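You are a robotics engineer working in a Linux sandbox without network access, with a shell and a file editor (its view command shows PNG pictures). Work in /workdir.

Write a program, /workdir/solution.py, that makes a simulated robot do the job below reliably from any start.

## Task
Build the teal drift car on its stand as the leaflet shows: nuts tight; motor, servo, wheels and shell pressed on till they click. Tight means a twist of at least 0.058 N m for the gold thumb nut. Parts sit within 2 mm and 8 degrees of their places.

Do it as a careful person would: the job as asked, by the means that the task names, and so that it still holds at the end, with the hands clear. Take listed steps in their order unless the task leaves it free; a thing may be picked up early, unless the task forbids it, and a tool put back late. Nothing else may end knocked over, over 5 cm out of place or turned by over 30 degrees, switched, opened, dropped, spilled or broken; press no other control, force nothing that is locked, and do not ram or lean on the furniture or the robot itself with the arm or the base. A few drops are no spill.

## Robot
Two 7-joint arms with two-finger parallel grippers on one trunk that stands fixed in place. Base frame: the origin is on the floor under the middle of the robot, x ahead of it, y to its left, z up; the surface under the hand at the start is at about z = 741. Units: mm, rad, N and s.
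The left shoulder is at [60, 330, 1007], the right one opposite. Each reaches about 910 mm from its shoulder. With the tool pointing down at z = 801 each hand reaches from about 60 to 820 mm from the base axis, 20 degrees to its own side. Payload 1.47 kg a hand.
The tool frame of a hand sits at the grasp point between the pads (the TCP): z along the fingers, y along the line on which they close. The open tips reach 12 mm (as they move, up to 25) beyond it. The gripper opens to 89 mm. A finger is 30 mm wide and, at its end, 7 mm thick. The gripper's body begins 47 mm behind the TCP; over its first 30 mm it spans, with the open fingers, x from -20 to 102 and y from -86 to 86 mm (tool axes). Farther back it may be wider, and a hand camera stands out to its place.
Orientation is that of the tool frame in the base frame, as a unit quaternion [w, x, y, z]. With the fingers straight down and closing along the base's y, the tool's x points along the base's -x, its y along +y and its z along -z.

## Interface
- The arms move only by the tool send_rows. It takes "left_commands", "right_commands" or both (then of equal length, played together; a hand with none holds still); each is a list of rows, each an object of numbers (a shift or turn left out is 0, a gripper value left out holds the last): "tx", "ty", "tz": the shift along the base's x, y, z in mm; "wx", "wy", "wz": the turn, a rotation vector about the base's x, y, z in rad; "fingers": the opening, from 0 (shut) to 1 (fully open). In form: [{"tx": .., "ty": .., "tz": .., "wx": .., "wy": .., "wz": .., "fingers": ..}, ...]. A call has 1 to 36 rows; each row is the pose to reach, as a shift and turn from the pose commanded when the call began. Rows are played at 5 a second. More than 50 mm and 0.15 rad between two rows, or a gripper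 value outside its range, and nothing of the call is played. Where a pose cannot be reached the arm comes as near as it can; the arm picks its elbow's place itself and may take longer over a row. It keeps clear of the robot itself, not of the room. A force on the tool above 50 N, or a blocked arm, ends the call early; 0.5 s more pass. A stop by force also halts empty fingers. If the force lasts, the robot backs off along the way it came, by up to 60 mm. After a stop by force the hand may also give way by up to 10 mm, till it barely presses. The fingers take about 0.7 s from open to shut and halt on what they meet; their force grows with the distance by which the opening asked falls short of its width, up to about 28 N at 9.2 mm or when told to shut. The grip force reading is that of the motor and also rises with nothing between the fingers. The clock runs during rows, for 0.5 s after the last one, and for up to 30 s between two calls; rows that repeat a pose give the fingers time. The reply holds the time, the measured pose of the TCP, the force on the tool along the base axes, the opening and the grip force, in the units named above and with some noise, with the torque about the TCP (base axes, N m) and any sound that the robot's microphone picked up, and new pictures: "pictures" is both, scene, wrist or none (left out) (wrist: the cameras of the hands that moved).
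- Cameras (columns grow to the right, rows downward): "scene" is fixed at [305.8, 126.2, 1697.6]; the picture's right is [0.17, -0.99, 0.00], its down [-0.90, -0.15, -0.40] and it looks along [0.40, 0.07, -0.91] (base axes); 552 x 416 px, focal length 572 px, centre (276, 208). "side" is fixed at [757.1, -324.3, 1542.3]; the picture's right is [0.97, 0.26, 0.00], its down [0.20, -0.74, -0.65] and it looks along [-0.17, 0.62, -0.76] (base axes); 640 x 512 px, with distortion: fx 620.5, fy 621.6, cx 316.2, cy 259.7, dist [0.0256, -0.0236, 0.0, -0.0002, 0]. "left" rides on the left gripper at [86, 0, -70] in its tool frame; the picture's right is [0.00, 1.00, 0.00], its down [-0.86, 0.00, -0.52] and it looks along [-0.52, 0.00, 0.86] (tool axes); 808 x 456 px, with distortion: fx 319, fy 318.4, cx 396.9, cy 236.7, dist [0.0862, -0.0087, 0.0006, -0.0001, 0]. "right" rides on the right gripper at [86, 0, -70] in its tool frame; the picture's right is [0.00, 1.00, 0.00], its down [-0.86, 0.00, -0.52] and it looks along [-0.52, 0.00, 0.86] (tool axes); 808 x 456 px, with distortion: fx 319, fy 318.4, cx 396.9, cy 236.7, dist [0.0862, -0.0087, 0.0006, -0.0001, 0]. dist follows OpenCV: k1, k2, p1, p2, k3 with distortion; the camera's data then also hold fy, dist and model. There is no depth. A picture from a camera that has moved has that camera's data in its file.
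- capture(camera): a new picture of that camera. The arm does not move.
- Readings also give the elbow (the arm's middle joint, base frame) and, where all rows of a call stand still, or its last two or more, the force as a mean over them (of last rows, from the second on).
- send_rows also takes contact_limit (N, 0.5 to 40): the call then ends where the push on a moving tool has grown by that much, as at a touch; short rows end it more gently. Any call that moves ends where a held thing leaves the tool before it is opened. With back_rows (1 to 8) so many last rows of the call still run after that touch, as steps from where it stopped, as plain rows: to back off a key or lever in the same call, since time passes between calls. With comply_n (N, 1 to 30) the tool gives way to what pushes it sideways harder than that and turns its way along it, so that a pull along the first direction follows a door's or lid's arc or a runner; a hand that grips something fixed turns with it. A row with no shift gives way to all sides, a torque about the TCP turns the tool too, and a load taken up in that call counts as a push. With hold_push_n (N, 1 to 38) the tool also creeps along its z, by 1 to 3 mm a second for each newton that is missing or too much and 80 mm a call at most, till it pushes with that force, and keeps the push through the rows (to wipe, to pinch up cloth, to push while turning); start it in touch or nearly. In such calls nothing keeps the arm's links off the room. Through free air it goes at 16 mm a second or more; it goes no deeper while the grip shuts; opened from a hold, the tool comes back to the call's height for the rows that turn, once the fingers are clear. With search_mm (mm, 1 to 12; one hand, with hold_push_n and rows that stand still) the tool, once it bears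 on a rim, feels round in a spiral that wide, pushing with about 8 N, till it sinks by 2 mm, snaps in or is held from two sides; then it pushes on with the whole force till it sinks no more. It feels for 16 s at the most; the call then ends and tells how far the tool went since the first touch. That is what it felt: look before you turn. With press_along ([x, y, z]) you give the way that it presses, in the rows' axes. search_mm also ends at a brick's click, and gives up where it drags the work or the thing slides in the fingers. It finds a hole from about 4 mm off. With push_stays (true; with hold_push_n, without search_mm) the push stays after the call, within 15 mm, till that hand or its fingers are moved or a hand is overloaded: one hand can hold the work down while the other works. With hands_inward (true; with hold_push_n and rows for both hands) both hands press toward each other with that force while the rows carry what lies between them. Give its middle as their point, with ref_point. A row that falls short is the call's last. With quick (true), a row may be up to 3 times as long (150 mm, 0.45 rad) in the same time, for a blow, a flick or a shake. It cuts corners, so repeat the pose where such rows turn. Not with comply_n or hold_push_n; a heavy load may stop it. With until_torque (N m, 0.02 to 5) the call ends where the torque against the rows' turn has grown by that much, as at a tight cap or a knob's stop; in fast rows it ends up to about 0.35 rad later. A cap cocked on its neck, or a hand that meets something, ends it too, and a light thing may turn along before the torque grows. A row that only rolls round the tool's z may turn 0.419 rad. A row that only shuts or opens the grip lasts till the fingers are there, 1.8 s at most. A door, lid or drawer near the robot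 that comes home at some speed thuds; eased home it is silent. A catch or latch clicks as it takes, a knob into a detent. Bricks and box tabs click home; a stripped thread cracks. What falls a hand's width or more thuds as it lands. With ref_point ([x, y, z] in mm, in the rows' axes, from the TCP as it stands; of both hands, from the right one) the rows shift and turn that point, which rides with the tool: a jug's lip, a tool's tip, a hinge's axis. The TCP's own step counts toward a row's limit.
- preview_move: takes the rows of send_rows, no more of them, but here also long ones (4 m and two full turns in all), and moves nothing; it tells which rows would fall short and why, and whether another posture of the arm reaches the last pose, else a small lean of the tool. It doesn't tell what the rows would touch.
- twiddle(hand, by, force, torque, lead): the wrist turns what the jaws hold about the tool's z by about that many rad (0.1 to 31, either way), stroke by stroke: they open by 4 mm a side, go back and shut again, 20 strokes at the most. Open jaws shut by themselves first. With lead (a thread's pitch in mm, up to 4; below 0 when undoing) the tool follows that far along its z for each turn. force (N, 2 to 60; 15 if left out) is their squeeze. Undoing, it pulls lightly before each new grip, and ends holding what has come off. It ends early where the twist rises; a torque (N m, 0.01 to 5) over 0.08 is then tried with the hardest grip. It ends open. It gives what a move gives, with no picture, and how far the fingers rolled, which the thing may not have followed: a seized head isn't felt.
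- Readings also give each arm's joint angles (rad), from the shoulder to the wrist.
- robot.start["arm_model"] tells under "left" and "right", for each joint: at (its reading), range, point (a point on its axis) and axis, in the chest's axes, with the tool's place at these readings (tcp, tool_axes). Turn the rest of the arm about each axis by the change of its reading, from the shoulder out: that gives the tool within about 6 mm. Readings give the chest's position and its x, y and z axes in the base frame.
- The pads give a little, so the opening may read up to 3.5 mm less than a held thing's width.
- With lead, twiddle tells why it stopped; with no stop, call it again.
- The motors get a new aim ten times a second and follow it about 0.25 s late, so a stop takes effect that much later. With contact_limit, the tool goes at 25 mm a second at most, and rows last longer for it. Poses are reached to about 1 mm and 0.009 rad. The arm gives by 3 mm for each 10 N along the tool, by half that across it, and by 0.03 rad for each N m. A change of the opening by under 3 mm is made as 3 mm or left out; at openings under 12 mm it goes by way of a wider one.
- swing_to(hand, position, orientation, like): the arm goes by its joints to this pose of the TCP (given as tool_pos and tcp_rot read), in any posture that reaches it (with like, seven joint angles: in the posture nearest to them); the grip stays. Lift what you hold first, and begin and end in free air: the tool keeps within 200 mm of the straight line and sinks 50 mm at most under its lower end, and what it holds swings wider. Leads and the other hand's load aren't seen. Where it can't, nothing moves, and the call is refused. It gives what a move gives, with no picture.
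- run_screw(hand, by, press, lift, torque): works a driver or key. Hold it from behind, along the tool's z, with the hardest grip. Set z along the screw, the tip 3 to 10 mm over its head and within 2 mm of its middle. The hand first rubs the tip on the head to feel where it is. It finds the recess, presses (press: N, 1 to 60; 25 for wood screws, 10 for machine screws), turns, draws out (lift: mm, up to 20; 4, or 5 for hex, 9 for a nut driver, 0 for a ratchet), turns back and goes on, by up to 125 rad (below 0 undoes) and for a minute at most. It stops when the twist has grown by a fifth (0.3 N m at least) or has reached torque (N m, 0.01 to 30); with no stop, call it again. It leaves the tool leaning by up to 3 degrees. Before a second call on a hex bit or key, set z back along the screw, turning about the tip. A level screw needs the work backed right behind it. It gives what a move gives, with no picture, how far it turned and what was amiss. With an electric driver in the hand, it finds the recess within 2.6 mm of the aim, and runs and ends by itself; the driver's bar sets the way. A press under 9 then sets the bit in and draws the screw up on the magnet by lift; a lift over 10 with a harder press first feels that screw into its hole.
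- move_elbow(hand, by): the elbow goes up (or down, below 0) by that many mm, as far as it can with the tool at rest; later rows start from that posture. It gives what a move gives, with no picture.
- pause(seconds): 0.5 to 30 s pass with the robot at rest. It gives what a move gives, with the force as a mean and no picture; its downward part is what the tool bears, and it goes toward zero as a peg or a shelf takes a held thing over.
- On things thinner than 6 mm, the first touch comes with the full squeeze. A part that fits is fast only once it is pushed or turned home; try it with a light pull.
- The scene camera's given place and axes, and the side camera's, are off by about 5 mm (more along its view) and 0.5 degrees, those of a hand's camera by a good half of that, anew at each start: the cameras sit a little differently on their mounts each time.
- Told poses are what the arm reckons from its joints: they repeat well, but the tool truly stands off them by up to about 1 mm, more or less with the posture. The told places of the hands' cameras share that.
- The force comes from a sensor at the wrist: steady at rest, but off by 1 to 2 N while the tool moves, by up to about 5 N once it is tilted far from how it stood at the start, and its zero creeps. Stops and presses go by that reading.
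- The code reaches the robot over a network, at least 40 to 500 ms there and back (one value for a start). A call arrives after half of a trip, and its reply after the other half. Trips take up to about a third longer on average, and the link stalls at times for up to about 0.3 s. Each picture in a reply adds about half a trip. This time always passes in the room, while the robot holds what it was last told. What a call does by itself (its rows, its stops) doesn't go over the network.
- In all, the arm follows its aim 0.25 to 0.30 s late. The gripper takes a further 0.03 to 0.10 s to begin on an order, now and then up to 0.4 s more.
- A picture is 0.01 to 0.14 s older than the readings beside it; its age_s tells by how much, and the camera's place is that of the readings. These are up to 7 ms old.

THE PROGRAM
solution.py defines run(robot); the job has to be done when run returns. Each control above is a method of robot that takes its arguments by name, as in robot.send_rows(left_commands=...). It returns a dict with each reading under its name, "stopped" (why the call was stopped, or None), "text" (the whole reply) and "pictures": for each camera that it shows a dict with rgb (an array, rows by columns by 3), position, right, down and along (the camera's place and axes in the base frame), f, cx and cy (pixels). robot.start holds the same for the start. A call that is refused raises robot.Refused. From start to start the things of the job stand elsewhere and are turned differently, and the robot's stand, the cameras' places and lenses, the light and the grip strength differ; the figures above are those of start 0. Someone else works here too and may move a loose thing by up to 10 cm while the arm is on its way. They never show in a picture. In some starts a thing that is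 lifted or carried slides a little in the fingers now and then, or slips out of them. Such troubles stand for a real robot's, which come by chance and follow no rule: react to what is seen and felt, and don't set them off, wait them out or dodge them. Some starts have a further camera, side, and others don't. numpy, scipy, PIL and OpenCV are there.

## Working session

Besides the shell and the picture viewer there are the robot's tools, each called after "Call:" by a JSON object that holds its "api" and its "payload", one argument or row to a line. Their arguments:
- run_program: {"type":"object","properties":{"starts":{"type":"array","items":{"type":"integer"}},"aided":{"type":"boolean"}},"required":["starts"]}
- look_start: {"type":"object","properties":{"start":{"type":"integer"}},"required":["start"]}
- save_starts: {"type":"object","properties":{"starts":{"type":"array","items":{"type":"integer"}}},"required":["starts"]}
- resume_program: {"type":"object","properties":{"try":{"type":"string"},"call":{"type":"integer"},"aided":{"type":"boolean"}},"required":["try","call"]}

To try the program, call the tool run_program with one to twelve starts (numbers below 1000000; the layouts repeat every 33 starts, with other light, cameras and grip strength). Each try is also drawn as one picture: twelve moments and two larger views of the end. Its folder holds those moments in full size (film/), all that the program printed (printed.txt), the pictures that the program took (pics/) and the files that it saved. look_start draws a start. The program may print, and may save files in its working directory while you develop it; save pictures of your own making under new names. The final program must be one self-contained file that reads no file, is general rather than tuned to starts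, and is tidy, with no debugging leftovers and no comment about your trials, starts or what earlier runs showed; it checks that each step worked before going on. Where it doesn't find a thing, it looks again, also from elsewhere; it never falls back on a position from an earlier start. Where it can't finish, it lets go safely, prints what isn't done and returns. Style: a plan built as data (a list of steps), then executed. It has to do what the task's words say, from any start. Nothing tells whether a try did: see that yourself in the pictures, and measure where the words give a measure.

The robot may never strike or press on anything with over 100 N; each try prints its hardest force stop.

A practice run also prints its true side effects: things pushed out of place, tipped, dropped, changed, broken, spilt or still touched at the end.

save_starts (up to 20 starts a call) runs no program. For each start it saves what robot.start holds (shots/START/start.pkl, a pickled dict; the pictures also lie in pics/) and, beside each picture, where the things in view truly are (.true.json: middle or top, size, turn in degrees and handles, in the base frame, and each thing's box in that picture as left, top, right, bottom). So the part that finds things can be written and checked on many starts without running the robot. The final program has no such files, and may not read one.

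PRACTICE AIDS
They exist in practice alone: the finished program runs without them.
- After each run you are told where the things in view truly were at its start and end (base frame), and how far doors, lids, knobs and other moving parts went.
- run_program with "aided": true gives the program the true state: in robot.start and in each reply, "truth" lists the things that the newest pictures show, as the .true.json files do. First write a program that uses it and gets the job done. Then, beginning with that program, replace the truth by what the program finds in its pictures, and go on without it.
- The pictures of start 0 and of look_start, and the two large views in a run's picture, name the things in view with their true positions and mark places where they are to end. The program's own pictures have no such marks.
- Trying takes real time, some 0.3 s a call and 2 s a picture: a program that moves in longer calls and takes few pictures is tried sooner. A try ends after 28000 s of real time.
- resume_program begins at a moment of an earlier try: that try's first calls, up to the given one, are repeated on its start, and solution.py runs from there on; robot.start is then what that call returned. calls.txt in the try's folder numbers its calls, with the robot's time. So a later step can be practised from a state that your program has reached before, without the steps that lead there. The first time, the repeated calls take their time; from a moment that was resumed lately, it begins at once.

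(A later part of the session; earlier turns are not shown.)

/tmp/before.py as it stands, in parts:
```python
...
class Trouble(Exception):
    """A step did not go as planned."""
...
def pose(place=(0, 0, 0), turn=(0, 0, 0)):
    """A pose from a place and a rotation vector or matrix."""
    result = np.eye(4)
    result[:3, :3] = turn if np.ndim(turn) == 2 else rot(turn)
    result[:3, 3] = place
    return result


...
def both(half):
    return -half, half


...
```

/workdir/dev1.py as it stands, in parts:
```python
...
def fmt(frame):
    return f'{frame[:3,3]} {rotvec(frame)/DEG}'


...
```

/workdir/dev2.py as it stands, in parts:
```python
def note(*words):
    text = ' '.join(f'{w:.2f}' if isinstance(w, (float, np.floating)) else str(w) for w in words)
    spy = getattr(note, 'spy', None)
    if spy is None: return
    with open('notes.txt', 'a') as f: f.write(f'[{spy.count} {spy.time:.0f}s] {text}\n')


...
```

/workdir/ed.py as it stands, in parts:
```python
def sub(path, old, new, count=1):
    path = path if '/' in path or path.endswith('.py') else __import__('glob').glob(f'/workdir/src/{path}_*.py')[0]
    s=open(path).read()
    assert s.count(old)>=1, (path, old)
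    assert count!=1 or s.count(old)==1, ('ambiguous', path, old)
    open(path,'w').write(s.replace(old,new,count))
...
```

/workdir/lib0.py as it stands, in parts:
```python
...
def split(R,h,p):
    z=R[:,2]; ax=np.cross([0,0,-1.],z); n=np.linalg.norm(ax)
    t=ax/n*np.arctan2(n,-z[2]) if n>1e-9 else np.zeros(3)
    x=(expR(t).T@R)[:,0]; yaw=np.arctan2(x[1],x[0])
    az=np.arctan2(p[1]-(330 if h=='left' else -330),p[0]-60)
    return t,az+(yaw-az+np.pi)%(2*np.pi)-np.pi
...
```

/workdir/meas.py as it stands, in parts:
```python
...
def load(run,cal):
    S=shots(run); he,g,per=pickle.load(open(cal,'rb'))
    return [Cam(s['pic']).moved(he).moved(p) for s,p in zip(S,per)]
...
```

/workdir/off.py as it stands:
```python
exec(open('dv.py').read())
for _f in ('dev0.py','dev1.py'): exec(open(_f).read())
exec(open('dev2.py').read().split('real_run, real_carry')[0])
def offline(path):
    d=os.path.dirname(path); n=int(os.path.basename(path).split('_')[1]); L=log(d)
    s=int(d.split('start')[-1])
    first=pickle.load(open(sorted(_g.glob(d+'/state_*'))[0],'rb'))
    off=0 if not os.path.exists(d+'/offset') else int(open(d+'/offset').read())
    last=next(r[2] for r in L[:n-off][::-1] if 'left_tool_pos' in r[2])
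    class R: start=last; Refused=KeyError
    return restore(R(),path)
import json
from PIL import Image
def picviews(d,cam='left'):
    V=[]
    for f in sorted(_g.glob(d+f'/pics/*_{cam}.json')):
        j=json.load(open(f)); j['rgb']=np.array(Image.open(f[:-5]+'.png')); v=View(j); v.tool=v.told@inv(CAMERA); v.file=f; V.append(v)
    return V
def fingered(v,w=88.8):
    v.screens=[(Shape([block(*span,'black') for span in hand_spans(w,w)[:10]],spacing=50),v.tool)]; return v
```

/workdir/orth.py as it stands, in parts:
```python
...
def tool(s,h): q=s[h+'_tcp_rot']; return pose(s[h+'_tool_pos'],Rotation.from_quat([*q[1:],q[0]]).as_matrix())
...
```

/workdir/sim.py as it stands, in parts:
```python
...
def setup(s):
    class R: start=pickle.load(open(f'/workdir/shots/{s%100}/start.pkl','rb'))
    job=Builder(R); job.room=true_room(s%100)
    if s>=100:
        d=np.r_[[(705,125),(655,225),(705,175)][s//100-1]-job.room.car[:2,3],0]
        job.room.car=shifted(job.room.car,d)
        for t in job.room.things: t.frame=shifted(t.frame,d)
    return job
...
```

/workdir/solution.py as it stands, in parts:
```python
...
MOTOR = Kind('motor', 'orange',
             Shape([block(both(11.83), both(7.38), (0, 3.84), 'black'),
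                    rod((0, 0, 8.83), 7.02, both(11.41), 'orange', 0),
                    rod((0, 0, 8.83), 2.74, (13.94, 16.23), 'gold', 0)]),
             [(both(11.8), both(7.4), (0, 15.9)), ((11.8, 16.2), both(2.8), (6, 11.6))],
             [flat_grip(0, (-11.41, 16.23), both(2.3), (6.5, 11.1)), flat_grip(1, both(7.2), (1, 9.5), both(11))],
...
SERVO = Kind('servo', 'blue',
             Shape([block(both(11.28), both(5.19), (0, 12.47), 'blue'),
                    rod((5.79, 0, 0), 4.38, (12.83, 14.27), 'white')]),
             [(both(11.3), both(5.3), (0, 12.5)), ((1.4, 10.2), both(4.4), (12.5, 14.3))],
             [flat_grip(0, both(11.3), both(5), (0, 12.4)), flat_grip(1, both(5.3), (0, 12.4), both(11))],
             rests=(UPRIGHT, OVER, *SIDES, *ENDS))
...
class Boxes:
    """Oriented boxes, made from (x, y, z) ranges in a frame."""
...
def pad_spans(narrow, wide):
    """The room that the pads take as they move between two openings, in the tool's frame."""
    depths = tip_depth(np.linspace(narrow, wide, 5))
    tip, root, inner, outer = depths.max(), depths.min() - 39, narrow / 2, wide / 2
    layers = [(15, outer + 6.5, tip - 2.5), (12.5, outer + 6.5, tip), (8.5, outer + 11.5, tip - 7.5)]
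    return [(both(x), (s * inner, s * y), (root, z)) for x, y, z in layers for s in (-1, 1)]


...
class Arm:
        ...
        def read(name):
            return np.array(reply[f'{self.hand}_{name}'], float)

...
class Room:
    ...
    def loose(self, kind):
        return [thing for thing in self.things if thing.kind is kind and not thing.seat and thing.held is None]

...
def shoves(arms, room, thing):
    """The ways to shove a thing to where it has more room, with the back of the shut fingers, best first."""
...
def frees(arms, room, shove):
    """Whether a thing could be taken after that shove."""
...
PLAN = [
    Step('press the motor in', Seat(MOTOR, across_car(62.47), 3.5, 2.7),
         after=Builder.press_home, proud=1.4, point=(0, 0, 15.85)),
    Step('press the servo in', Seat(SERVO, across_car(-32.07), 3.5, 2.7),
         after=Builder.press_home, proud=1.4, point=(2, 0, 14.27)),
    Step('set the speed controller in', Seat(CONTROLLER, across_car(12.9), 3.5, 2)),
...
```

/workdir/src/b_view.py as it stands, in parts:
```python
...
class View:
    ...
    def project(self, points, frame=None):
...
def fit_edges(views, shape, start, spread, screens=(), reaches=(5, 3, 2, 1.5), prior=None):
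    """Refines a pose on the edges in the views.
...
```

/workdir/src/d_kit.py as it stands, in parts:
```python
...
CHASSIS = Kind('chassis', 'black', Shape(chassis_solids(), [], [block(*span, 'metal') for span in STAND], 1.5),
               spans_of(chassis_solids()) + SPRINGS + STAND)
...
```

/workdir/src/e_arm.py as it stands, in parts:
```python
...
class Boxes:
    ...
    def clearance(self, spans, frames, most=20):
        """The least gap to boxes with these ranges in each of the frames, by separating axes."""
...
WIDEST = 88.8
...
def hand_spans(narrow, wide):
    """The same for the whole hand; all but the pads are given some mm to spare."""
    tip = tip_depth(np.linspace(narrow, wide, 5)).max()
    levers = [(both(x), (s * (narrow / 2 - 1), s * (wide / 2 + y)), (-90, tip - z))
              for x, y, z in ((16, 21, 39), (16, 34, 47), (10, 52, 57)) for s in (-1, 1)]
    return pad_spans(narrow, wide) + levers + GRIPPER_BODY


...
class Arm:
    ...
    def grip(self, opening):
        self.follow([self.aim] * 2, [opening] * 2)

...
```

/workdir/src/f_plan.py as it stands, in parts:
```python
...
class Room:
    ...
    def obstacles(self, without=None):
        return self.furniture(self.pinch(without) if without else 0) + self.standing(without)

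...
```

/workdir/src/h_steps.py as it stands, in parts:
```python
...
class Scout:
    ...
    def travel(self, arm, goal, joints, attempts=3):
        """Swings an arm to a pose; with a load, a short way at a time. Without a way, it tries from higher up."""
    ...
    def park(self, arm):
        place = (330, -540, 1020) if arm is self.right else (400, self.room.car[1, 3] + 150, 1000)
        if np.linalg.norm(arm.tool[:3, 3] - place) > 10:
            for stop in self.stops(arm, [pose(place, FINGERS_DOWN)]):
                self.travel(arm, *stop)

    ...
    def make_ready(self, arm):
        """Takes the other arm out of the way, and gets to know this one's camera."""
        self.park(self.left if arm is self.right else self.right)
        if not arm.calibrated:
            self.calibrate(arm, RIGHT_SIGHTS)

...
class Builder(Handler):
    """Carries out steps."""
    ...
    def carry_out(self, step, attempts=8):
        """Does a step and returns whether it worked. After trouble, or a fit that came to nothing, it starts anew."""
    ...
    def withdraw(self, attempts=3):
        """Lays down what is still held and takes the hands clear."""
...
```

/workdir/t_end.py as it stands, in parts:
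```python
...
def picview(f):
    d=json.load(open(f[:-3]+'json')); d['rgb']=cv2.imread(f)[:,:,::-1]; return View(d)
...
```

```bash
cd /workdir && ls runs | tail -30; grep -h ' car ' runs/040_start198/notes.txt | head -5; cat runs/0[23]*/notes.txt runs/040*/notes.txt | grep -E '  car ' | awk '{print $NF}' | sort -n | awk '{a[NR]=$1} END{print NR, a[1],a[2],a[3],a[4],a[5],a[int(NR*0.01)],a[int(NR*0.05)],a[int(NR/2)]}'; cat dev0.py dev1.py dev2.py | head -120; cat sim.py | head -60
```

```text
037_start40
037_start42
038_start36
038_start40
038_start42
039_start190
040_start198
040_start199
040_start200
040_start201
040_start204
040_start205
040_start207
040_start212
041_start202
041_start206
041_start208
041_start209
041_start210
041_start211
041_start213
041_start215
042_start214
042_start216
042_start217
042_start218
042_start219
042_start220
042_start222
042_start223
[14 19s] car [655.74 176.44 796.39] [-0.05  0.09  0.  ] 0.66
[28 46s]   car [ 0.14 -0.07  0.02 -0.03  0.    0.22] 0.58
[30 48s]   car [-0.04 -0.16  0.21 -0.02  0.    1.03] 0.63
[37 58s]   car [-0.39 -0.06  0.05 -0.06 -0.1   1.27] 0.64
[40 61s]   car [-0.35 -0.02  0.    0.02 -0.02  1.28] 0.61
2331 0.00 0.00 0.00 0.00 0.00 0.00 0.41 0.70


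# ---- development layer
import pickle, time, os, sys, traceback
np.set_printoptions(precision=2, suppress=True, linewidth=220)


CAP = 3600


class Spy:
    step = 0

    def __init__(self, robot):
        self.real, self.log, self.count, self.truth = robot, [], 0, robot.start.get('truth')
        self.start, self.Refused = robot.start, robot.Refused
        self.time, self.last = robot.start['time_s'], robot.start; self.t0 = self.time

    def __getattr__(self, name):
        def call(**kw):
            if self.time - self.t0 > CAP: raise SystemError('time cap')
            reply = getattr(self.real, name)(**kw)
            self.count += 1
            self.log.append((name, kw, {k: v for k, v in reply.items() if k != 'pictures'}))
            if reply.get('truth'):
                self.truth = reply['truth']
            if 'left_tool_pos' in reply:
                self.last, self.time = reply, reply['time_s']
            if reply.get('heard'): note('   HEARD', reply['heard'])
            return reply
        return call

    def save(self):
        pickle.dump(self.log, open('log.pkl', 'wb'))


def truth_things(T):
    K={'controller':CONTROLLER,'battery':BATTERY,'bumper':BUMPER,'deck':DECK,'motor':MOTOR,'servo':SERVO,'nut':NUT,'rack':RACK,'kit wheel':WHEEL,'shell':SHELL}
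    out=[];car=None
    for t in T:
        c=np.array(t['centre'],float); yaw=t['yaw']*DEG; z=t['foot_top_z'][0]
        if 'chassis' in t['name']: car=pose((c[0],c[1],z)); continue
        k=next((v for n,v in K.items() if n in t['name']),None)
        if k is None or k is RACK or 'start' in t['name'] or 'rest' in t['name']: continue
        if k in (DECK,SHELL,RACK): yaw+=np.pi/2
        f=pose((c[0],c[1],z),Z*yaw)
        if k is MOTOR: f=f@pose((-2.2,0,0))
        if k is WHEEL: f=pose(c,rot(Z*yaw)@rot(-X*np.pi/2))
        out.append(Thing(k,f))
        if k is DECK: out.append(Thing(REST,shifted(f,-11.05*Z)))
    for sg in (1,-1):
        w=[t for t in out if t.kind is WHEEL and t.frame[1,2]*sg>0]
        if len(w)==2: out.append(Thing(RACK,pose((w[0].frame[:3,3]+w[1].frame[:3,3])/2-16*Z,Z*heading(w[0].frame[:3,0]))))
    return car,out


def true_room(s):
    import glob, json
    T=[]
    for f in glob.glob(f'/workdir/shots/{s%33}/pics/*.true.json'):
        for t in json.load(open(f))['things']:
            if not any(u['centre']==t['centre'] for u in T): T.append(t)
    CARS={9:(655,125),17:(655,125),18:(655,175),21:(655,125),22:(655,125),24:(655,125),27:(655,125),31:(655,175)}
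    car,th=truth_things(T)
    if car is None: car=pose((*CARS[s%33],797))
    room=Room(car); room.things=th
    return room


def start_number():
    return int(os.getcwd().split('start')[-1].split('_')[0])


def fmt(frame):
    return f'{frame[:3,3]} {rotvec(frame)/DEG}'


def keep(view, tag, **extra):
    keep.n = getattr(keep, 'n', 0) + 1
    pickle.dump(dict(rgb=view.rgb, told=view.told, frame=view.frame, tool=view.tool, focal=view.focal, centre=view.centre, dist=view.dist, tag=tag, **extra), open(f'view{keep.n:03d}.pkl', 'wb'))




def note(*words):
    text = ' '.join(f'{w:.2f}' if isinstance(w, (float, np.floating)) else str(w) for w in words)
    spy = getattr(note, 'spy', None)
    if spy is None: return
    with open('notes.txt', 'a') as f: f.write(f'[{spy.count} {spy.time:.0f}s] {text}\n')


def note_stock(job, views):
    for v in views: keep(v, 'survey', level=job.room.level, car=job.room.car, width=job.left.width)
    note('stock', ' '.join(f'{t.kind.name[:5]}({t.middle[0]:.0f},{t.middle[1]:.0f},{t.middle[2]:.0f}{"" if t.frame[2,2]>.9 or t.support else " TIPPED"})' for t in job.room.things if not t.seat and (not job.fallen or t.kind in job.fallen)), 'MISSING', [k.name for k, n in STOCK.items() if job.room.count(k) < n])


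def note_take(job, st):
    g = st.grasp; loc = (st.grip.face.mean(0) - g[:3, 3]) @ g[:3, :3]
    note(f' take {st.thing.kind.name} {st.arm.hand} at {st.thing.middle} cost {st.cost:.1f} axis {st.grip.axis} off {-loc[0]:.0f} depth {tip_depth(st.grip.width)-loc[2]:.1f} tilt {np.degrees(np.arccos(min(1,-st.path[0][2,2]))):.0f} open +{st.opening-st.grip.width:.0f}')


def all_kinds(): return {k.name: k for k in list(globals().values()) if isinstance(k, Kind)}


def checkpoint(job, tag):
    spy = job.robot; th = job.room.things
    st = dict(car=job.room.car, level=job.room.level, fallen=[k.name for k in job.fallen], step=getattr(spy, 'step', 0), model=spy.start['arm_model'], count=spy.count,
              things=[dict(kind=t.kind.name, frame=t.frame, held=t.held, support=th.index(t.support) if t.support in th else None, grip=next((k for k, g in enumerate(t.kind.grips) if g is t.grip), None),
                           seat=next((k for k, s in enumerate(PLAN) if s.seat is t.seat), None)) for t in th],
              arms={a.hand: dict(mount=a.mount, calibrated=a.calibrated, bias=a.bias, aim=a.aim, opening=a.opening, zero=a.zero, sounds=list(a.sounds), load=th.index(a.load) if a.load else None) for a in job.arms})
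    pickle.dump(st, open(f'state_{spy.count:04d}_{tag}.pkl', 'wb'))


def restore(robot, path):
    st = pickle.load(open(path, 'rb'))
    robot.start = dict(robot.start, arm_model=st['model']); robot.count = st['count']
    robot.start['chest position'] = [0, 0, 1007]
    job = Builder(robot); kinds = all_kinds()
    job.room = Room(st['car']); job.room.level = st['level']; job.fallen = {kinds[n] for n in st['fallen']}
    th = job.room.things = [Thing(kinds[d['kind']], d['frame'], held=d['held'], grip=None if d['grip'] is None else kinds[d['kind']].grips[d['grip']], seat=None if d['seat'] is None else PLAN[d['seat']].seat) for d in st['things']]
exec(open('off.py').read())
def setup(s):
    class R: start=pickle.load(open(f'/workdir/shots/{s%100}/start.pkl','rb'))
    job=Builder(R); job.room=true_room(s%100)
    if s>=100:
        d=np.r_[[(705,125),(655,225),(705,175)][s//100-1]-job.room.car[:2,3],0]
        job.room.car=shifted(job.room.car,d)
        for t in job.room.things: t.frame=shifted(t.frame,d)
    return job
def describe(take):
    g=take.grasp; grip=take.grip; loc=(grip.face.mean(0)-g[:3,3])@g[:3,:3]
    til=lambda T:np.degrees(np.arccos(min(1,-T[2,2])))
    return f"{take.arm.hand[0]}{take.cost:.1f}(ax{grip.axis} o{-loc[0]:.0f} d{tip_depth(grip.width)-loc[2]:.1f} t{til(take.path[0]):.0f})"
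def play(job,steps=PLAN,verbose=False):
    room=job.room; out=[]
    def take(st):
        job.got=st
        if st.cost>4.3 or verbose: out.append('take '+describe(st))
        return True
    def relocate(t,l):
        k=t.thing.kind; r=max(k.rests,key=lambda r:r[2,:3]@l.frame[2,:3]); p=apply(l.frame,k.middle); fall=apply(l.frame,k.shape.corners)[:,2].min()-room.surface(p)
        lean=np.degrees(np.arccos(min(1,r[2,:3]@l.frame[2,:3])))
        if k is WHEEL and lean>5 and abs(l.frame[2,2])>.4: r=UPRIGHT if l.frame[2,2]>0 else OVER
        out.append(f'{t.thing.middle[:2].round()} reloc {describe(t)} -> {l.frame[:2,3].round()} {l.cost:.1f}'+(f' up{r[2,:3].round()} lean {lean:.0f} fall {fall:.0f} t{np.degrees(np.arccos(-l.path[0][2,2])):.0f}' if l.settles else ''))
        p[2]=room.surface(p); t.thing.frame=laid(k,r,p,0.3) if l.settles else l.frame; t.thing.support=None
    job.take,job.relocate,job.shove=take,relocate,lambda st: out.append('SHOVE')
    for step in steps:
        seat=step.seat; n=len(out); t0=time.time()
        try: job.fetch(seat); th=job.got.thing
        except Trouble as e:
            th=next((t for t in room.things if t.kind is seat.kind and not t.seat),None); out.append(f'**FAIL {e} {th and th.middle.round()}')
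        if len(out)>n: out.insert(n,'| '+seat.kind.name[:5]); out.append(f'{time.time()-t0:.0f}s')
        if th:
            th.frame=room.car@seat.frame; th.seat=seat
            if step.after is Builder.press_home:
                o=press_stances(job.left,room,th,step.point)
                if not o or o[0].cost>2.5: out.append(f'| PRESS {seat.kind.name} '+(f'{o[0].cost:.1f} tilt {np.degrees(np.arccos(min(1,-o[0].path[0][2,2]))):.0f}' if o else '**FAIL'))
            if step.after is Builder.screw_down:
                o=screw_stances(job.left,room,th,seat)
                if not o or o[0][2]-o[0][1]<1 or o[0][0].cost>2: out.append('| SCREW '+(f'{o[0][0].cost:.1f} {o[0][1]:.1f} {o[0][2]:.1f}' if o else '**FAIL'))
    return ' '.join(out)
if __name__=='__main__':
  for s in map(int,sys.argv[1:]):
    t0=time.time(); job=setup(s); print('start',s,job.room.car[:2,3],play(job),f'[{time.time()-t0:.0f}s]',flush=True)
```

```bash
cd /workdir && for f in runs/040*/notes.txt runs/03[0-9]*/notes.txt; do n=$(grep -E '\]   car ' $f | awk '$NF<0.4' | wc -l); t=$(grep -E '\]   car ' $f | wc -l); echo "$f $n/$t"; done | head -60; grep -B1 -A1 -E '\]   car .* 0\.[0-3][0-9]$' runs/040_start198/notes.txt | cut -c1-200 | head -60
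```

```text
runs/040_start198/notes.txt 3/51
runs/040_start199/notes.txt 3/49
runs/040_start200/notes.txt 2/50
runs/040_start201/notes.txt 2/50
runs/040_start204/notes.txt 1/49
runs/040_start205/notes.txt 2/49
runs/040_start207/notes.txt 3/49
runs/040_start212/notes.txt 3/49
runs/030_start133/notes.txt 2/41
runs/030_start137/notes.txt 2/40
runs/030_start140/notes.txt 2/40
runs/030_start144/notes.txt 2/40
runs/030_start147/notes.txt 1/40
runs/030_start151/notes.txt 2/40
runs/031_start147/notes.txt 2/7
runs/032_start181/notes.txt 2/45
runs/032_start183/notes.txt 2/45
runs/032_start185/notes.txt 2/49
runs/032_start186/notes.txt 1/46
runs/032_start187/notes.txt 3/45
runs/032_start190/notes.txt 0/42
runs/032_start191/notes.txt 3/45
runs/033_start147/notes.txt 0/0
runs/034_start147/notes.txt 0/8
runs/035_start192/notes.txt 3/49
runs/035_start193/notes.txt 2/49
runs/035_start194/notes.txt 2/49
runs/035_start195/notes.txt 1/49
runs/035_start196/notes.txt 1/49
runs/035_start197/notes.txt 1/49
runs/035_start203/notes.txt 3/49
runs/035_start221/notes.txt 2/49
runs/036_start36/notes.txt 1/3
runs/036_start40/notes.txt 2/3
runs/036_start42/notes.txt 1/3
runs/036_start49/notes.txt 3/3
runs/037_start36/notes.txt 1/3
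runs/037_start40/notes.txt 1/3
runs/037_start42/notes.txt 2/3
runs/038_start36/notes.txt 3/3
runs/038_start40/notes.txt 3/3
runs/038_start42/notes.txt 3/3
runs/039_start190/notes.txt 1/3
[553 1119s]   held [-0.22 -0.04  1.22] [-0.19  0.97  2.4 ] 0.50 57.30
[553 1119s]   car [-0.35  0.14  0.   -0.   -0.    0.1 ] 0.29
[555 1121s]   held [-0.19 -1.16  0.54] [-0.46  0.88  0.68] 0.57 62.70
[555 1121s]   car [-0.    0.    0.   -0.    0.   -0.02] 0.35
[558 1127s]   felt [-0.16 -0.02  3.9 ] [-1.   0.3  4.8] []
--
[564 1135s]   eased [-0.86  0.88 -5.5 ] [-0.5  0.7 -0.2] ['snap']
[567 1138s]   car [0. 0. 0. 0. 0. 0.] 0.00
[567 1138s]   inspect [-0.84 -0.1   0.01] 0.72 0.30 0.91 0.62
```

```bash
cd /workdir && cat src/d_kit.py | sed -n 1,193p; cat off.py; cat ed.py; cat build.sh final.sh
```

```text
# ---------------------------------------------------------------- the kit

@dataclass
class Grip:
    """Two opposite faces of a part: the axis across them, where they lie on it, points spread over them,
    how far beyond their middle the finger tips may reach, and by how many degrees the pads may lean on them."""
    axis: int
    span: tuple
    face: np.ndarray
    depths: tuple
    leans: tuple

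    @property
    def width(self):
        return self.span[1] - self.span[0]

    @property
    def area(self):
        return np.sort(np.ptp(self.face, axis=0))[1:].prod()


def flat_grip(axis, span, first, second, depths=(-1, 0, 1, 2, 3, 4.5, 6, 8), leans=(0,)):
    """Faces that cover these ranges of the two axes after the grip's axis."""
    a, b = np.meshgrid(*(np.linspace(low, high, 17)[1::2] for low, high in (first, second)))
    return Grip(axis, span, np.roll(np.c_[a.ravel(), b.ravel(), np.full(64, np.mean(span))], axis + 1, axis=1),
                depths, leans)


UPRIGHT, OVER = pose(), pose(turn=X * np.pi)
SIDES, ENDS = ([pose(turn=s * axis * np.pi / 2) for s in (1, -1)] for axis in (X, Y))


@dataclass(eq=False)
class Kind:
    """A kind of part. Its frame has z up as it is to sit; the first grip is the one to fit it with."""
    name: str
    colour: str
    shape: Shape
    spans: list
    grips: list = ()
    spins: int = 1
    rests: tuple = (UPRIGHT,)

    def turns(self):
        """The turns about z that leave the part as it was."""
        return np.array([pose(turn=Z * 2 * np.pi * k / self.spins) for k in range(self.spins)])

    @property
    def middle(self):
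        return Z * (self.shape.corners.min(0) + self.shape.corners.max(0)) / 2

    @property
    def size(self):
        return np.ptp(self.shape.corners, axis=0).max()

    @property
    def area(self):
        return np.sort(np.ptp(self.shape.corners, axis=0))[1:].prod()

    def turned_over(self, frame):
        return frame @ pose(2 * self.middle, X * np.pi)

    def apart(self, first, second):
        """How far two poses of the part differ: at its middle, and in angle."""
        turns = inv(first) @ second @ self.turns()
        cosine = (np.trace(turns[:, :3, :3], axis1=1, axis2=2).max() - 1) / 2 if self.spins < 3 else turns[0, 2, 2]
        return np.linalg.norm(apply(first, self.middle) - apply(second, self.middle)), np.arccos(np.clip(cosine, -1, 1))


def brick(name, colour, half_x, half_y, height, radius, patches=()):
    xs, ys, zs = both(half_x), both(half_y), (0, height)
    grips = [flat_grip(0, xs, both(half_y - radius / 2), zs), flat_grip(1, ys, zs, both(half_x - radius))]
    return Kind(name, colour, Shape([slab(half_x, half_y, radius, zs, colour)], patches), [(xs, ys, zs)], grips, 2,
                (UPRIGHT, OVER, SIDES[0], ENDS[0]))


def arc(start, middle, stop):
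    share = np.linspace(-1, 1, 7)[:-1, None]
    start, middle, stop = np.array([start, middle, stop], float)
    return middle + share * (stop - start) / 2 + share ** 2 * ((start + stop) / 2 - middle)


def pane(front, side, rear, nose, tail):
    """A window across the shell, from three points of its right edge and the middles of its other two."""
    front, side, rear, mirror = np.array([front, side, rear, (1, -1, 1)], float)
    outline = [arc(front * mirror, nose, front), arc(front, side, rear), arc(rear, tail, rear * mirror),
               arc(rear * mirror, side * mirror, front * mirror)]
    return Patch(np.vstack(outline), unit(np.cross(rear - front, Y)), 'teal')


def shell_shape():
    def section(x, low, foot, top, high):
        return [(x, -foot, low), (x, foot, low), (x, top, high), (x, -top, high)]

    body = [(-76, 1, 25, 23, 14), (-62, 0, 28, 26, 22), (-31, 0, 29, 28, 27.5),
            (58, 0, 29, 27, 30), (76, 4, 27, 26, 30)]
    cabin = [(-30, 27, 27, 26, 27.5), (-2, 27, 28, 20, 40), (35, 27, 28, 20.5, 39.5), (56, 27, 27, 25, 30.4)]
    solids = [Solid(np.array([section(*a), section(*b)], float), 'teal')
              for run in (body, cabin) for a, b in zip(run, run[1:])]
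    patches = [pane((-27.7, 26.2, 28.6), (-15, 23, 35), (-2.2, 20.2, 40.8), (-32.4, 0, 30.2), (-3.9, 0, 42.2)),
               pane((35.1, 20.9, 40.3), (45.6, 23.4, 36), (56.1, 25.8, 31.1), (35.9, 0, 41.7), (57.2, 0, 32.7)),
               Patch(slab(5, 27.2, 3.1, [32.5], 'black').ends[0] + 71.2 * X, Z, 'black')]
    patches = [patch.at(pose(-1.2 * Z)) for patch in patches]
    arch = 15.5 * np.array([(np.cos(angle), 0, np.sin(angle)) for angle in np.linspace(-0.3, np.pi + 0.3, 9)])
    for s in (-1, 1):
        patches += [Patch(arch + (x + 2.1, s * 29, AXLE_Z - 4), s * Y) for x in AXLES]
        patches += [Patch(np.array([(-22, 27, 27.5), (0, 21.5, 37.5), (30, 22, 37), (42, 27, 28.5)]) * (1, s, 1),
                          unit(s * Y + 0.6 * Z))]
    patches.append(Patch(slab(73, 27.5, 8, [1], 'black').ends[0], -Z, within='black'))
    return Shape([], patches, solids, 1.5)


def chassis_solids():
    solids = [block(both(72.4), both(14.9), (0, FLOOR), 'black')]
    for x, half_x, half_y in ((-32.07, 6, 12), (-5.6, 7.9, 22), (12.9, 8, 13.5), (62.47, 8, 12.5)):
        for s in (-1, 1):
            solids += [block((x + s * half_x, x + s * (half_x + 1.1)), both(half_y + 1.1), (FLOOR, 5.3), 'black'),
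                       block((x - half_x, x + half_x), (s * half_y, s * (half_y + 1.1)), (FLOOR, 5.3), 'black')]
    solids += [block(xs, both(8.9), (FLOOR, 14.9), 'azure') for xs in ((-52.05, -38.6), (39.4, 52.4))]
    solids += [rod((x, 0, 0), 2.7, (14.9, 24.6), 'black') for x in POSTS]
    for x in STUDS:
        solids += [rod((x, 0, 0), 3.27, (FLOOR, SHOULDER), 'azure'), rod((x, 0, 0), 2, (SHOULDER, 22.6), 'metal')]
    for s in (-1, 1):
        solids += [block((-72.4, -61.5), (s * 14.9, s * 16.9), (0, FLOOR), 'black'),
                   block((-17.2, 21.35), (s * 14.9, s * 25), (0, FLOOR), 'black'),
                   block((-21.1, 25.1), (s * 25.5, s * 29), (-4, 3.3), 'metal'),
                   rod((-67.55, s * 10, 0), 1.5, (FLOOR, 12.2), 'metal')]
        for x in AXLES:
            solids += [block((x - 2.3, x + 2.3), (s * 16.2, s * 19), (2.6, 14.8), 'azure'),
                       rod((x, 0, AXLE_Z), 3.8, (s * 19, s * 21.5), 'metal', 1),
                       rod((x, 0, AXLE_Z), 1.35, (s * 21.5, s * 26.8), 'metal', 1)]
    return solids + [rod((53.2, 0, 9.25), 7.1, (-15, -13), 'metal', 1)]


def spans_of(solids):
    return [tuple(zip(solid.ends.min((0, 1)), solid.ends.max((0, 1)))) for solid in solids]


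FLOOR, SHOULDER, AXLE_Z = 1.86, 13.57, 9.38
POSTS, STUDS, AXLES = (-46.04, 49.44), (-19.06, 27.42), (-46.03, 44.97)
SPRINGS = [((x - 7, x + 3), both(16), (2, 16)) for x in AXLES]
STAND = [((-56, 60), both(36.5), (-55, -49.5)), ((-28, 32), both(11.5), (-49, 0)), ((-21.1, 25.1), both(29), (-5, 0))]
CHASSIS = Kind('chassis', 'black', Shape(chassis_solids(), [], [block(*span, 'metal') for span in STAND], 1.5),
               spans_of(chassis_solids()) + SPRINGS + STAND)

MOTOR = Kind('motor', 'orange',
             Shape([block(both(11.83), both(7.38), (0, 3.84), 'black'),
                    rod((0, 0, 8.83), 7.02, both(11.41), 'orange', 0),
                    rod((0, 0, 8.83), 2.74, (13.94, 16.23), 'gold', 0)]),
             [(both(11.8), both(7.4), (0, 15.9)), ((11.8, 16.2), both(2.8), (6, 11.6))],
             [flat_grip(0, (-11.41, 16.23), both(2.3), (6.5, 11.1)), flat_grip(1, both(7.2), (1, 9.5), both(11))],
             rests=(UPRIGHT, OVER, *SIDES, ENDS[1]))
SERVO = Kind('servo', 'blue',
             Shape([block(both(11.28), both(5.19), (0, 12.47), 'blue'),
                    rod((5.79, 0, 0), 4.38, (12.83, 14.27), 'white')]),
             [(both(11.3), both(5.3), (0, 12.5)), ((1.4, 10.2), both(4.4), (12.5, 14.3))],
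             [flat_grip(0, both(11.3), both(5), (0, 12.4)), flat_grip(1, both(5.3), (0, 12.4), both(11))],
             rests=(UPRIGHT, OVER, *SIDES, *ENDS))
CONTROLLER = replace(brick('speed controller', 'green', 12.9, 7.06, 10.85, 0.9),
                     shape=Shape([slab(12.9, 7.06, 0.9, (0, 8.86), 'green')], [],
                                 [block((x - 0.6, x + 0.6), both(6.8), (8.86, 10.85), 'green')
                                  for x in np.linspace(-11.2, 11.2, 9)]))
BATTERY = brick('battery', 'yellow', 21.35, 7.2, 10.3, 1.3)
BUMPER = brick('bumper', 'pink', 20.95, 4.96, 9.76, 3.4, [disc((x, 0, 9.77), 1.89, Z, 'pink') for x in both(10)])
DECK = Kind('top deck', 'red',
            Shape([slab(28.08, 8.02, 4, (0, 1.6), 'red')], [disc((x, 0, 1.61), 2.2, Z, 'red') for x in both(23.15)]),
            [(both(28), both(8), (0, 1.6))],
            [flat_grip(0, both(28.08), both(4), (0, 1.6), (1.2, 3.5, 4.5, 6)),
             flat_grip(1, both(8), (0, 1.6), both(12), (1.2, 3, 3.7, 4.5))], 2,
            (UPRIGHT, pose(11.05 * Z)))
NUT = Kind('nut', 'gold', Shape([rod((0, 0, 0), 6.4, (3, 11.77), 'gold'), rod((0, 0, 0), 4.75, (0, 3), 'gold')],
                                [disc((0, 0, 11.78), 1.93, Z, 'black'), disc((0, 0, -0.01), 1.93, -Z, 'black')]),
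           [(both(6.4), both(4.5), (0, 11.8)), (both(4.5), both(6.4), (0, 11.8))],
           [flat_grip(0, both(6.4), both(2), (3, 11.8))], 24, (UPRIGHT, OVER, SIDES[0]))
WHEEL = Kind('wheel', 'black', Shape([rod((0, 0, 0), 12.25, both(4.25), 'black')],
                                     [disc(4.26 * way, 10.2, way, 'black') for way in (Z, -Z)]),
             [(both(12.5), both(6), both(4.5)), (both(6), both(12.5), both(4.5)), (both(10), both(10), both(4.5))],
             [flat_grip(0, both(12.5), both(2.5), both(4))], 24, (SIDES[0], UPRIGHT, OVER))
SHELL = Kind('shell', 'teal', shell_shape(), [(both(78), both(30), (0, 32)), ((-25, 55), both(25), (32, 43))],
             [flat_grip(1, both(29.5), (8, 26), both(16), (4, 7, 10, 13), (0, -4, 4, -8, 8, -12, 12)),
              flat_grip(1, both(29), (12, 28), (48, 72), (10, 14), (0, -6, 6))], rests=(UPRIGHT, OVER, *SIDES))
RACK = Kind('rack', 'tan',
            Shape([slab(43.85, 14.9, 3, (0, 3.6), 'tan')]
                  + [block(x + np.array(xs), ys, (3.6, 8.6), 'tan') for x in both(22.1) for s in (-1, 1)
                     for xs, ys in ((both(11.4), (s * 5, s * 7.9)), ((s * 8.8, s * 11.4), both(5)))], spacing=1.5),
            [(both(44), both(15), (0, 4)), (both(33.5), both(8), (4, 9))], spins=2)
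REST = Kind('rest', 'tan',
            Shape([slab(21.4, 14.9, 2, (0, 3.3), 'tan')]
                  + [block((s * 15, s * 18.6), both(12.9), (3.3, 11.05), 'tan') for s in (-1, 1)]),
            [(both(21.4), both(14.9), (0, 3.3))] + [((s * 15, s * 18.6), both(12.9), (3.3, 11.05)) for s in (-1, 1)],
            spins=2)
exec(open('dv.py').read())
for _f in ('dev0.py','dev1.py'): exec(open(_f).read())
exec(open('dev2.py').read().split('real_run, real_carry')[0])
def offline(path):
    d=os.path.dirname(path); n=int(os.path.basename(path).split('_')[1]); L=log(d)
    s=int(d.split('start')[-1])
    first=pickle.load(open(sorted(_g.glob(d+'/state_*'))[0],'rb'))
    off=0 if not os.path.exists(d+'/offset') else int(open(d+'/offset').read())
    last=next(r[2] for r in L[:n-off][::-1] if 'left_tool_pos' in r[2])
    class R: start=last; Refused=KeyError
    return restore(R(),path)
import json
from PIL import Image
def picviews(d,cam='left'):
    V=[]
    for f in sorted(_g.glob(d+f'/pics/*_{cam}.json')):
        j=json.load(open(f)); j['rgb']=np.array(Image.open(f[:-5]+'.png')); v=View(j); v.tool=v.told@inv(CAMERA); v.file=f; V.append(v)
    return V
def fingered(v,w=88.8):
    v.screens=[(Shape([block(*span,'black') for span in hand_spans(w,w)[:10]],spacing=50),v.tool)]; return v
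def sub(path, old, new, count=1):
    path = path if '/' in path or path.endswith('.py') else __import__('glob').glob(f'/workdir/src/{path}_*.py')[0]
    s=open(path).read()
    assert s.count(old)>=1, (path, old)
    assert count!=1 or s.count(old)==1, ('ambiguous', path, old)
    open(path,'w').write(s.replace(old,new,count))
def cut(path, start, stop, new):
    path = path if '/' in path or path.endswith('.py') else __import__('glob').glob(f'/workdir/src/{path}_*.py')[0]
    s=open(path).read(); a=s.index(start); b=s.index(stop,a+1) if stop else len(s)
    open(path,'w').write(s[:a]+new+s[b:])
#!/bin/bash
# build.sh [dev files...] -> solution.py
cd /workdir; cat src/*.py "$@" > solution.py
#!/bin/bash
cd /workdir; cat src/*.py | grep -v '# DEV$' > solution.py
```

```bash
cd /workdir && cat > t_sh.py <<'EOF'
import sys
exec(open('sim.py').read().split("if __name__")[0])
for s,kind in ((19,SERVO),(28,MOTOR)):
    job=setup(s); room=job.room
    if kind is SERVO:
        m=room.loose(MOTOR)[0]; m.frame=room.car@PLAN[0].seat.frame; m.seat=PLAN[0].seat
    th=room.loose(kind)[0]
    print(s,fmt(th.frame),'car',room.car[:3,3])
    t0=time.time()
    o=shoves(job.arms,room,th); print(time.time()-t0)
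    for st in o[:10]:
        B=Boxes(pad_spans(0,0),st.path[0])
        low=(B.centres[:,2]-(abs(B.axes[:,2,:])*B.halves).sum(1)).min()-room.level
        print(st.arm.hand,round(st.cost,2),'dir',st.frame[:2,1],'z',st.path[0][:3,2],'y',st.path[0][:3,1],'low',round(low,1),frees(job.arms,room,st))
EOF
./build.sh dev0.py dev1.py dev2.py; python t_sh.py; cp /tmp/final_042.py solution.py
```

```text
19 [735. 142. 742.] [0. 0. 6.] car [655. 125. 797.]
22.11927580833435
left 5.83 dir [0. 1.] z [ 0.   -0.26 -0.97] y [ 0.   -0.97  0.26] low 6.2 True
left 6.0 dir [-0. -1.] z [ 0.  0. -1.] y [-0. -1.  0.] low 6.1 False
left 8.11 dir [ 0.87 -0.5 ] z [ 0.  0. -1.] y [ 0.87 -0.5   0.  ] low 7.1 False
28 [677.96 436.02 742.  ] [  0.   0. 116.] car [656. 125. 797.]
13.879075527191162
left 1.66 dir [-0.98  0.17] z [ 0.04  0.25 -0.97] y [-0.98  0.17  0.  ] low 2.7 True
left 1.68 dir [-0.98 -0.17] z [-0.04  0.25 -0.97] y [-0.98 -0.17  0.  ] low 2.7 True
left 2.29 dir [-0.87  0.5 ] z [-0.09  0.35 -0.93] y [-0.84  0.48  0.26] low 2.3 True
left 2.31 dir [-0.87 -0.5 ] z [-0.25  0.43 -0.87] y [-0.87 -0.5   0.  ] low 2.5 True
left 3.19 dir [-0.64 -0.77] z [-0.24  0.49 -0.84] y [-0.62 -0.74 -0.26] low 2.7 True
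left 3.63 dir [ 0.98 -0.17] z [ 0.04  0.25 -0.97] y [-0.98  0.17  0.  ] low 2.7 True
left 3.8 dir [0.98 0.17] z [-0.04  0.25 -0.97] y [-0.98 -0.17 -0.  ] low 1.8 True
left 4.04 dir [0.87 0.5 ] z [ 0.09  0.35 -0.93] y [-0.84 -0.48 -0.26] low 2.3 True
left 4.29 dir [ 0.87 -0.5 ] z [ 0.25  0.43 -0.87] y [-0.87  0.5  -0.  ] low 3.3 True
left 5.04 dir [-0.34 -0.94] z [-0.08  0.54 -0.84] y [-0.3  -0.81 -0.5 ] low 2.9 True
```

```bash
cd /workdir && cp -r src /tmp/src_ctx13 && python - <<'EOF'
from ed import sub
sub('h','''    def pictures(self, arm, stops):
        """A picture from each of the stops that the arm gets to."""
        views = []
        if stops and not arm.load and arm.opening < WIDEST:
            arm.grip(WIDEST)
''','''    def set_fingers(self, arm, opening):
        """Opens or shuts the empty fingers, somewhere else if they have no room for that here."""
        if self.room.obstacles().clearance(hand_spans(*sorted((arm.width, opening))), arm.tool[None])[0] < 1:
            note('  no room for the fingers', arm.width, opening)  # DEV
            self.park(arm)
        arm.grip(opening)
        if arm.width > opening + 5:
            arm.grip(min(arm.width + 10, WIDEST))
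            raise Trouble('something is between the fingers')

    def pictures(self, arm, stops):
        """A picture from each of the stops that the arm gets to."""
        views = []
        if stops and not arm.load and arm.opening < WIDEST:
            self.set_fingers(arm, WIDEST)
''')
sub('h','''        arm.grip(stance.opening)
        self.travel(arm, stance.path[-1], stance.joints)
        thing.frame = stance.frame''','''        self.set_fingers(arm, stance.opening)
        self.travel(arm, stance.path[-1], stance.joints)
        thing.frame = stance.frame''')
sub('h','''        self.make_ready(arm)
        arm.grip(0)
''','''        self.make_ready(arm)
        self.set_fingers(arm, 0)
''')
sub('h','''        path = options[0].path
        arm.grip(0)
''','''        path = options[0].path
        self.set_fingers(arm, 0)
''')
sub('h','''        stance, low, high = options[0]
        arm.grip(stance.opening)
''','''        stance, low, high = options[0]
        self.set_fingers(arm, stance.opening)
''')
sub('f','''    obstacles = room.obstacles()
    tools = tools[(obstacles.clearance(hand_spans(WIDEST, WIDEST), tools) > 12)
''','''    obstacles, between = room.obstacles(), (both(15), both(WIDEST / 2), (-44, 0))
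    tools = tools[(obstacles.clearance([*hand_spans(WIDEST, WIDEST), between], tools) > 12)
''')
EOF
cat dev2.py | tail -60; cat exp.py | head -40
```

```text
def all_kinds(): return {k.name: k for k in list(globals().values()) if isinstance(k, Kind)}


def checkpoint(job, tag):
    spy = job.robot; th = job.room.things
    st = dict(car=job.room.car, level=job.room.level, fallen=[k.name for k in job.fallen], step=getattr(spy, 'step', 0), model=spy.start['arm_model'], count=spy.count,
              things=[dict(kind=t.kind.name, frame=t.frame, held=t.held, support=th.index(t.support) if t.support in th else None, grip=next((k for k, g in enumerate(t.kind.grips) if g is t.grip), None),
                           seat=next((k for k, s in enumerate(PLAN) if s.seat is t.seat), None)) for t in th],
              arms={a.hand: dict(mount=a.mount, calibrated=a.calibrated, bias=a.bias, aim=a.aim, opening=a.opening, zero=a.zero, sounds=list(a.sounds), load=th.index(a.load) if a.load else None) for a in job.arms})
    pickle.dump(st, open(f'state_{spy.count:04d}_{tag}.pkl', 'wb'))


def restore(robot, path):
    st = pickle.load(open(path, 'rb'))
    robot.start = dict(robot.start, arm_model=st['model']); robot.count = st['count']
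    robot.start['chest position'] = [0, 0, 1007]
    job = Builder(robot); kinds = all_kinds()
    job.room = Room(st['car']); job.room.level = st['level']; job.fallen = {kinds[n] for n in st['fallen']}
    th = job.room.things = [Thing(kinds[d['kind']], d['frame'], held=d['held'], grip=None if d['grip'] is None else kinds[d['kind']].grips[d['grip']], seat=None if d['seat'] is None else PLAN[d['seat']].seat) for d in st['things']]
    for t, d in zip(th, st['things']): t.support = None if d['support'] is None else th[d['support']]
    for a in job.arms:
        d = st['arms'][a.hand]
        for k, v in d.items(): setattr(a, k, v)
        a.load = None if d['load'] is None else th[d['load']]
        a.take_readings(robot.start)
    return job, st['step']


real_run, real_carry = run, Builder.carry_out


real_route = route


def route(arm, room, goal, joints):
    try:
        return real_route(arm, room, goal, joints)
    except Trouble:
        checkpoint(route.job, 'route'); pickle.dump((arm.hand, goal, joints), open(f'goal_{route.job.robot.count:04d}.pkl', 'wb'))
        raise


def dev_carry(self, step, *a, **k):
    self.robot.step = next(k for k, s in enumerate(PLAN) if s is step)
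    note('==', step.text); route.job = self
    if self.room: checkpoint(self, f'step{self.robot.step}')
    return real_carry(self, step, *a, **k)


Builder.carry_out = dev_carry


def run(robot):
    robot = note.spy = Spy(robot); t0 = time.time()
    try:
        globals().get('experiment', real_run)(robot)
    except Exception:
        traceback.print_exc(file=sys.stdout); note(traceback.format_exc())
    note('END cpu', time.process_time(), 'wall', time.time() - t0, 'MB', __import__('resource').getrusage(0).ru_maxrss // 1024)
    robot.save()


real_stock = Scout.take_stock


def kept_stock(self, views=None):
    real_stock(self, views); route.job = self
    checkpoint(self, f'stock{getattr(keep, "n", 0)}')
    for t in self.room.loose(SHELL): note('  shell', fmt(t.frame), t.middle, t.frame[2, :3])
    note('  TRUE', [d for d in (self.robot.truth or []) if 'shell' in str(d.get('name'))])


def experiment(robot):
    Scout.take_stock = kept_stock
    job, step = restore(robot, '/workdir/runs/032_start190/state_0489_step12.pkl')
    robot.count = 526
    for arm in job.arms:
        arm.aim, arm.opening = arm.tool, arm.width
    job.fallen.add(SHELL); job.recover()
    print('done' if job.carry_out(PLAN[-1], 7) else 'FAILED')
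    job.withdraw()
```

```bash
cd /workdir && cat t_end.py | head -30; ls runs/042_start217/pics | tail -50 | tr '\n' ' '; python - <<'EOF'
import pickle,glob
L=pickle.load(open('/workdir/runs/040_start198/log.pkl','rb'))
out=[]
for n,kw,r in L:
    if n=='send_rows':
        for h in ('left','right'):
            rows=kw.get(h+'_commands')
            if rows and 'fingers' in rows[-1]: out.append((round(rows[-1]['fingers']*88.8,1), r[h+'_gripper_width']))
print(out)
EOF
```

```text
exec(open('off.py').read())
import json
def picview(f):
    d=json.load(open(f[:-3]+'json')); d['rgb']=cv2.imread(f)[:,:,::-1]; return View(d)
if __name__=='__main__':
    ims=[];labs=[]
    for d in sorted(_g.glob(sys.argv[1])):
        s=int(d.split('start')[-1]); car=true_room(s).car[:3,3]
        F=sorted(_g.glob(d+'/pics/*_left.png')); got=[]
        for f in F[::-1]:
            v=picview(f); c=v.project(car+8*Z)
            if np.linalg.norm(v.eye-car)<190 and (abs(c-v.size/2)<(200,170)).all():
                teal=v.match('teal').mean()
                if teal<0.004: got.append(f)
            if len(got)==1: break
        for f in got:
            ims.append(gam(cv2.imread(f),.7)[:,110:700]); labs.append(f'{s} {f[-12:-9]}')
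    mont(ims,3,'v/m.png',labels=labs)
565_left.json 565_left.png 567_left.json 567_left.png 569_left.json 569_left.png 571_left.json 571_left.png 574_left.json 574_left.png 577_left.json 577_left.png 580_left.json 580_left.png 582_left.json 582_left.png 585_left.json 585_left.png 587_left.json 587_left.png 589_left.json 589_left.png 592_left.json 592_left.png 594_left.json 594_left.png 596_left.json 596_left.png 599_left.json 599_left.png 603_left.json 603_left.png 606_left.json 606_left.png 608_left.json 608_left.png 612_left.json 612_left.png 614_left.json 614_left.png 619_left.json 619_left.png 621_left.json 621_left.png 627_left.json 627_left.png 630_left.json 630_left.png 632_left.json 632_left.png [(39.6, 39.7), (17.6, 28.0), (33.0, 32.8), (0.0, 0.0), (34.6, 34.7), (12.6, 22.7), (27.7, 28.0), (0.0, 0.0), (26.1, 25.9), (4.1, 15.2), (22.7, 22.7), (37.8, 38.1), (15.8, 25.9), (30.9, 31.2), (88.8, 88.8), (26.4, 26.4), (4.4, 14.4), (22.4, 22.7), (54.7, 54.7), (32.7, 42.9), (47.9, 48.0), (53.9, 54.1), (31.9, 41.9), (46.9, 46.7), (68.2, 68.0), (46.2, 56.3), (61.3, 60.8), (24.8, 24.8), (2.8, 12.8), (17.8, 17.9), (20.8, 20.8), (24.8, 25.3), (2.8, 12.8), (17.8, 17.9), (20.8, 20.8), (37.0, 36.8), (15.0, 24.8), (30.0, 30.1), (0.0, 0.0), (37.0, 36.8), (15.0, 24.8), (30.0, 30.1), (0.0, 0.0), (37.0, 36.8), (15.0, 24.8), (30.0, 30.1), (0.0, 0.0), (37.0, 36.8), (15.0, 24.8), (30.0, 30.1), (88.8, 88.8), (0.0, 0.0), (71.0, 71.2), (49.0, 57.3), (66.6, 66.9)]
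```

```bash
cd /workdir && cat > t_ch.py <<'EOF'
exec(open('t_end.py').read().split("if __name__")[0])
car=pose((655.5,125.5,796.6))
for f in sorted(_g.glob('runs/042_start217/pics/*_left.png')):
    n=int(os.path.basename(f)[:3]); v=fingered(picview(f)) if 0 else picview(f)
    c=v.project(car[:3,3]+8*Z)
    if np.linalg.norm(v.eye-car[:3,3])<170 and (abs(c-v.size/2)<(250,200)).all():
        _,share=fit_edges([v],CHASSIS.shape,car,(0.5,0.5,0.3,0.2,0.2,0.7),[],(4,3,2,1.5))
        print(n,round(share,2),end=' | ')
EOF
python t_ch.py; python - <<'EOF'
import pickle,glob
m=[]
for f in glob.glob('/workdir/runs/0[234]*/log.pkl'):
  for n,kw,r in pickle.load(open(f,'rb')):
    if n=='send_rows':
        for h in ('left','right'):
            rows=kw.get(h+'_commands')
            if rows and rows[-1].get('fingers')==0: m.append(r[h+'_gripper_width'])
print(len(m),sorted(m)[-8:])
import re
S=[]
for f in glob.glob('/workdir/runs/0[234]*/notes.txt'):
    step=''
    prev=''
    for l in open(f):
        if '] == ' in l: step=l
        if ']   car ' in l and 'shell' not in step and step and ']   held' in prev: S.append((float(l.split()[-1]),f.split('/')[3],step.split('==')[1].strip()))
        prev=l
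print(len(S),sorted(S)[:14])
EOF
```

```text
14 0.45 | 17 0.42 | 88 0.42 | 90 0.41 | 94 0.39 | 126 0.17 | 128 0.18 | 132 0.21 | 194 0.17 | 196 0.17 | 200 0.21 | 261 0.17 | 263 0.17 | 266 0.14 | 340 0.17 | 342 0.18 | 397 0.2 | 399 0.19 | 405 0.17 | 408 0.18 | 410 0.17 | 421 0.16 | 424 0.2 | 427 0.18 | 430 0.21 | 432 0.18 | 464 0.19 | 466 0.19 | 471 0.18 | 473 0.19 | 479 0.18 | 482 0.18 | 484 0.17 | 495 0.17 | 498 0.19 | 501 0.19 | 504 0.19 | 506 0.19 | 538 0.2 | 540 0.2 | 545 0.18 | 547 0.21 | 553 0.17 | 556 0.19 | 558 0.18 | 569 0.18 | 571 0.19 | 577 0.17 | 580 0.22 | 582 0.18 | 612 0.17 | 614 0.17 | 619 0.19 | 621 0.19 | 627 0.18 | 630 0.19 | 632 0.15 | 197 [10.0, 10.0, 10.0, 10.1, 10.1, 10.4, 12.9, 12.9]
1268 [(0.27, '022_start7', 'press the front left wheel on'), (0.28, '022_start7', 'press the front left wheel on'), (0.28, '022_start7', 'press the front left wheel on'), (0.28, '022_start7', 'press the front left wheel on'), (0.28, '022_start7', 'press the front left wheel on'), (0.29, '022_start7', 'press the front left wheel on'), (0.29, '022_start7', 'press the front left wheel on'), (0.29, '022_start7', 'press the front left wheel on'), (0.3, '022_start7', 'press the front left wheel on'), (0.31, '022_start7', 'press the front left wheel on'), (0.33, '022_start0', 'press the front right wheel on'), (0.34, '022_start0', 'press the front right wheel on'), (0.34, '022_start0', 'press the front right wheel on'), (0.34, '022_start0', 'press the front right wheel on')]
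```

```bash
cd /workdir && cat > exp.py <<'EOF'


def experiment(robot):
    job = Builder(robot)
    for step in PLAN[:2]:
        print(step.text, job.carry_out(step))
    job.withdraw()
EOF
./build.sh dev0.py dev1.py dev2.py exp.py; python -c "import solution"
```

```text
(no output)
```

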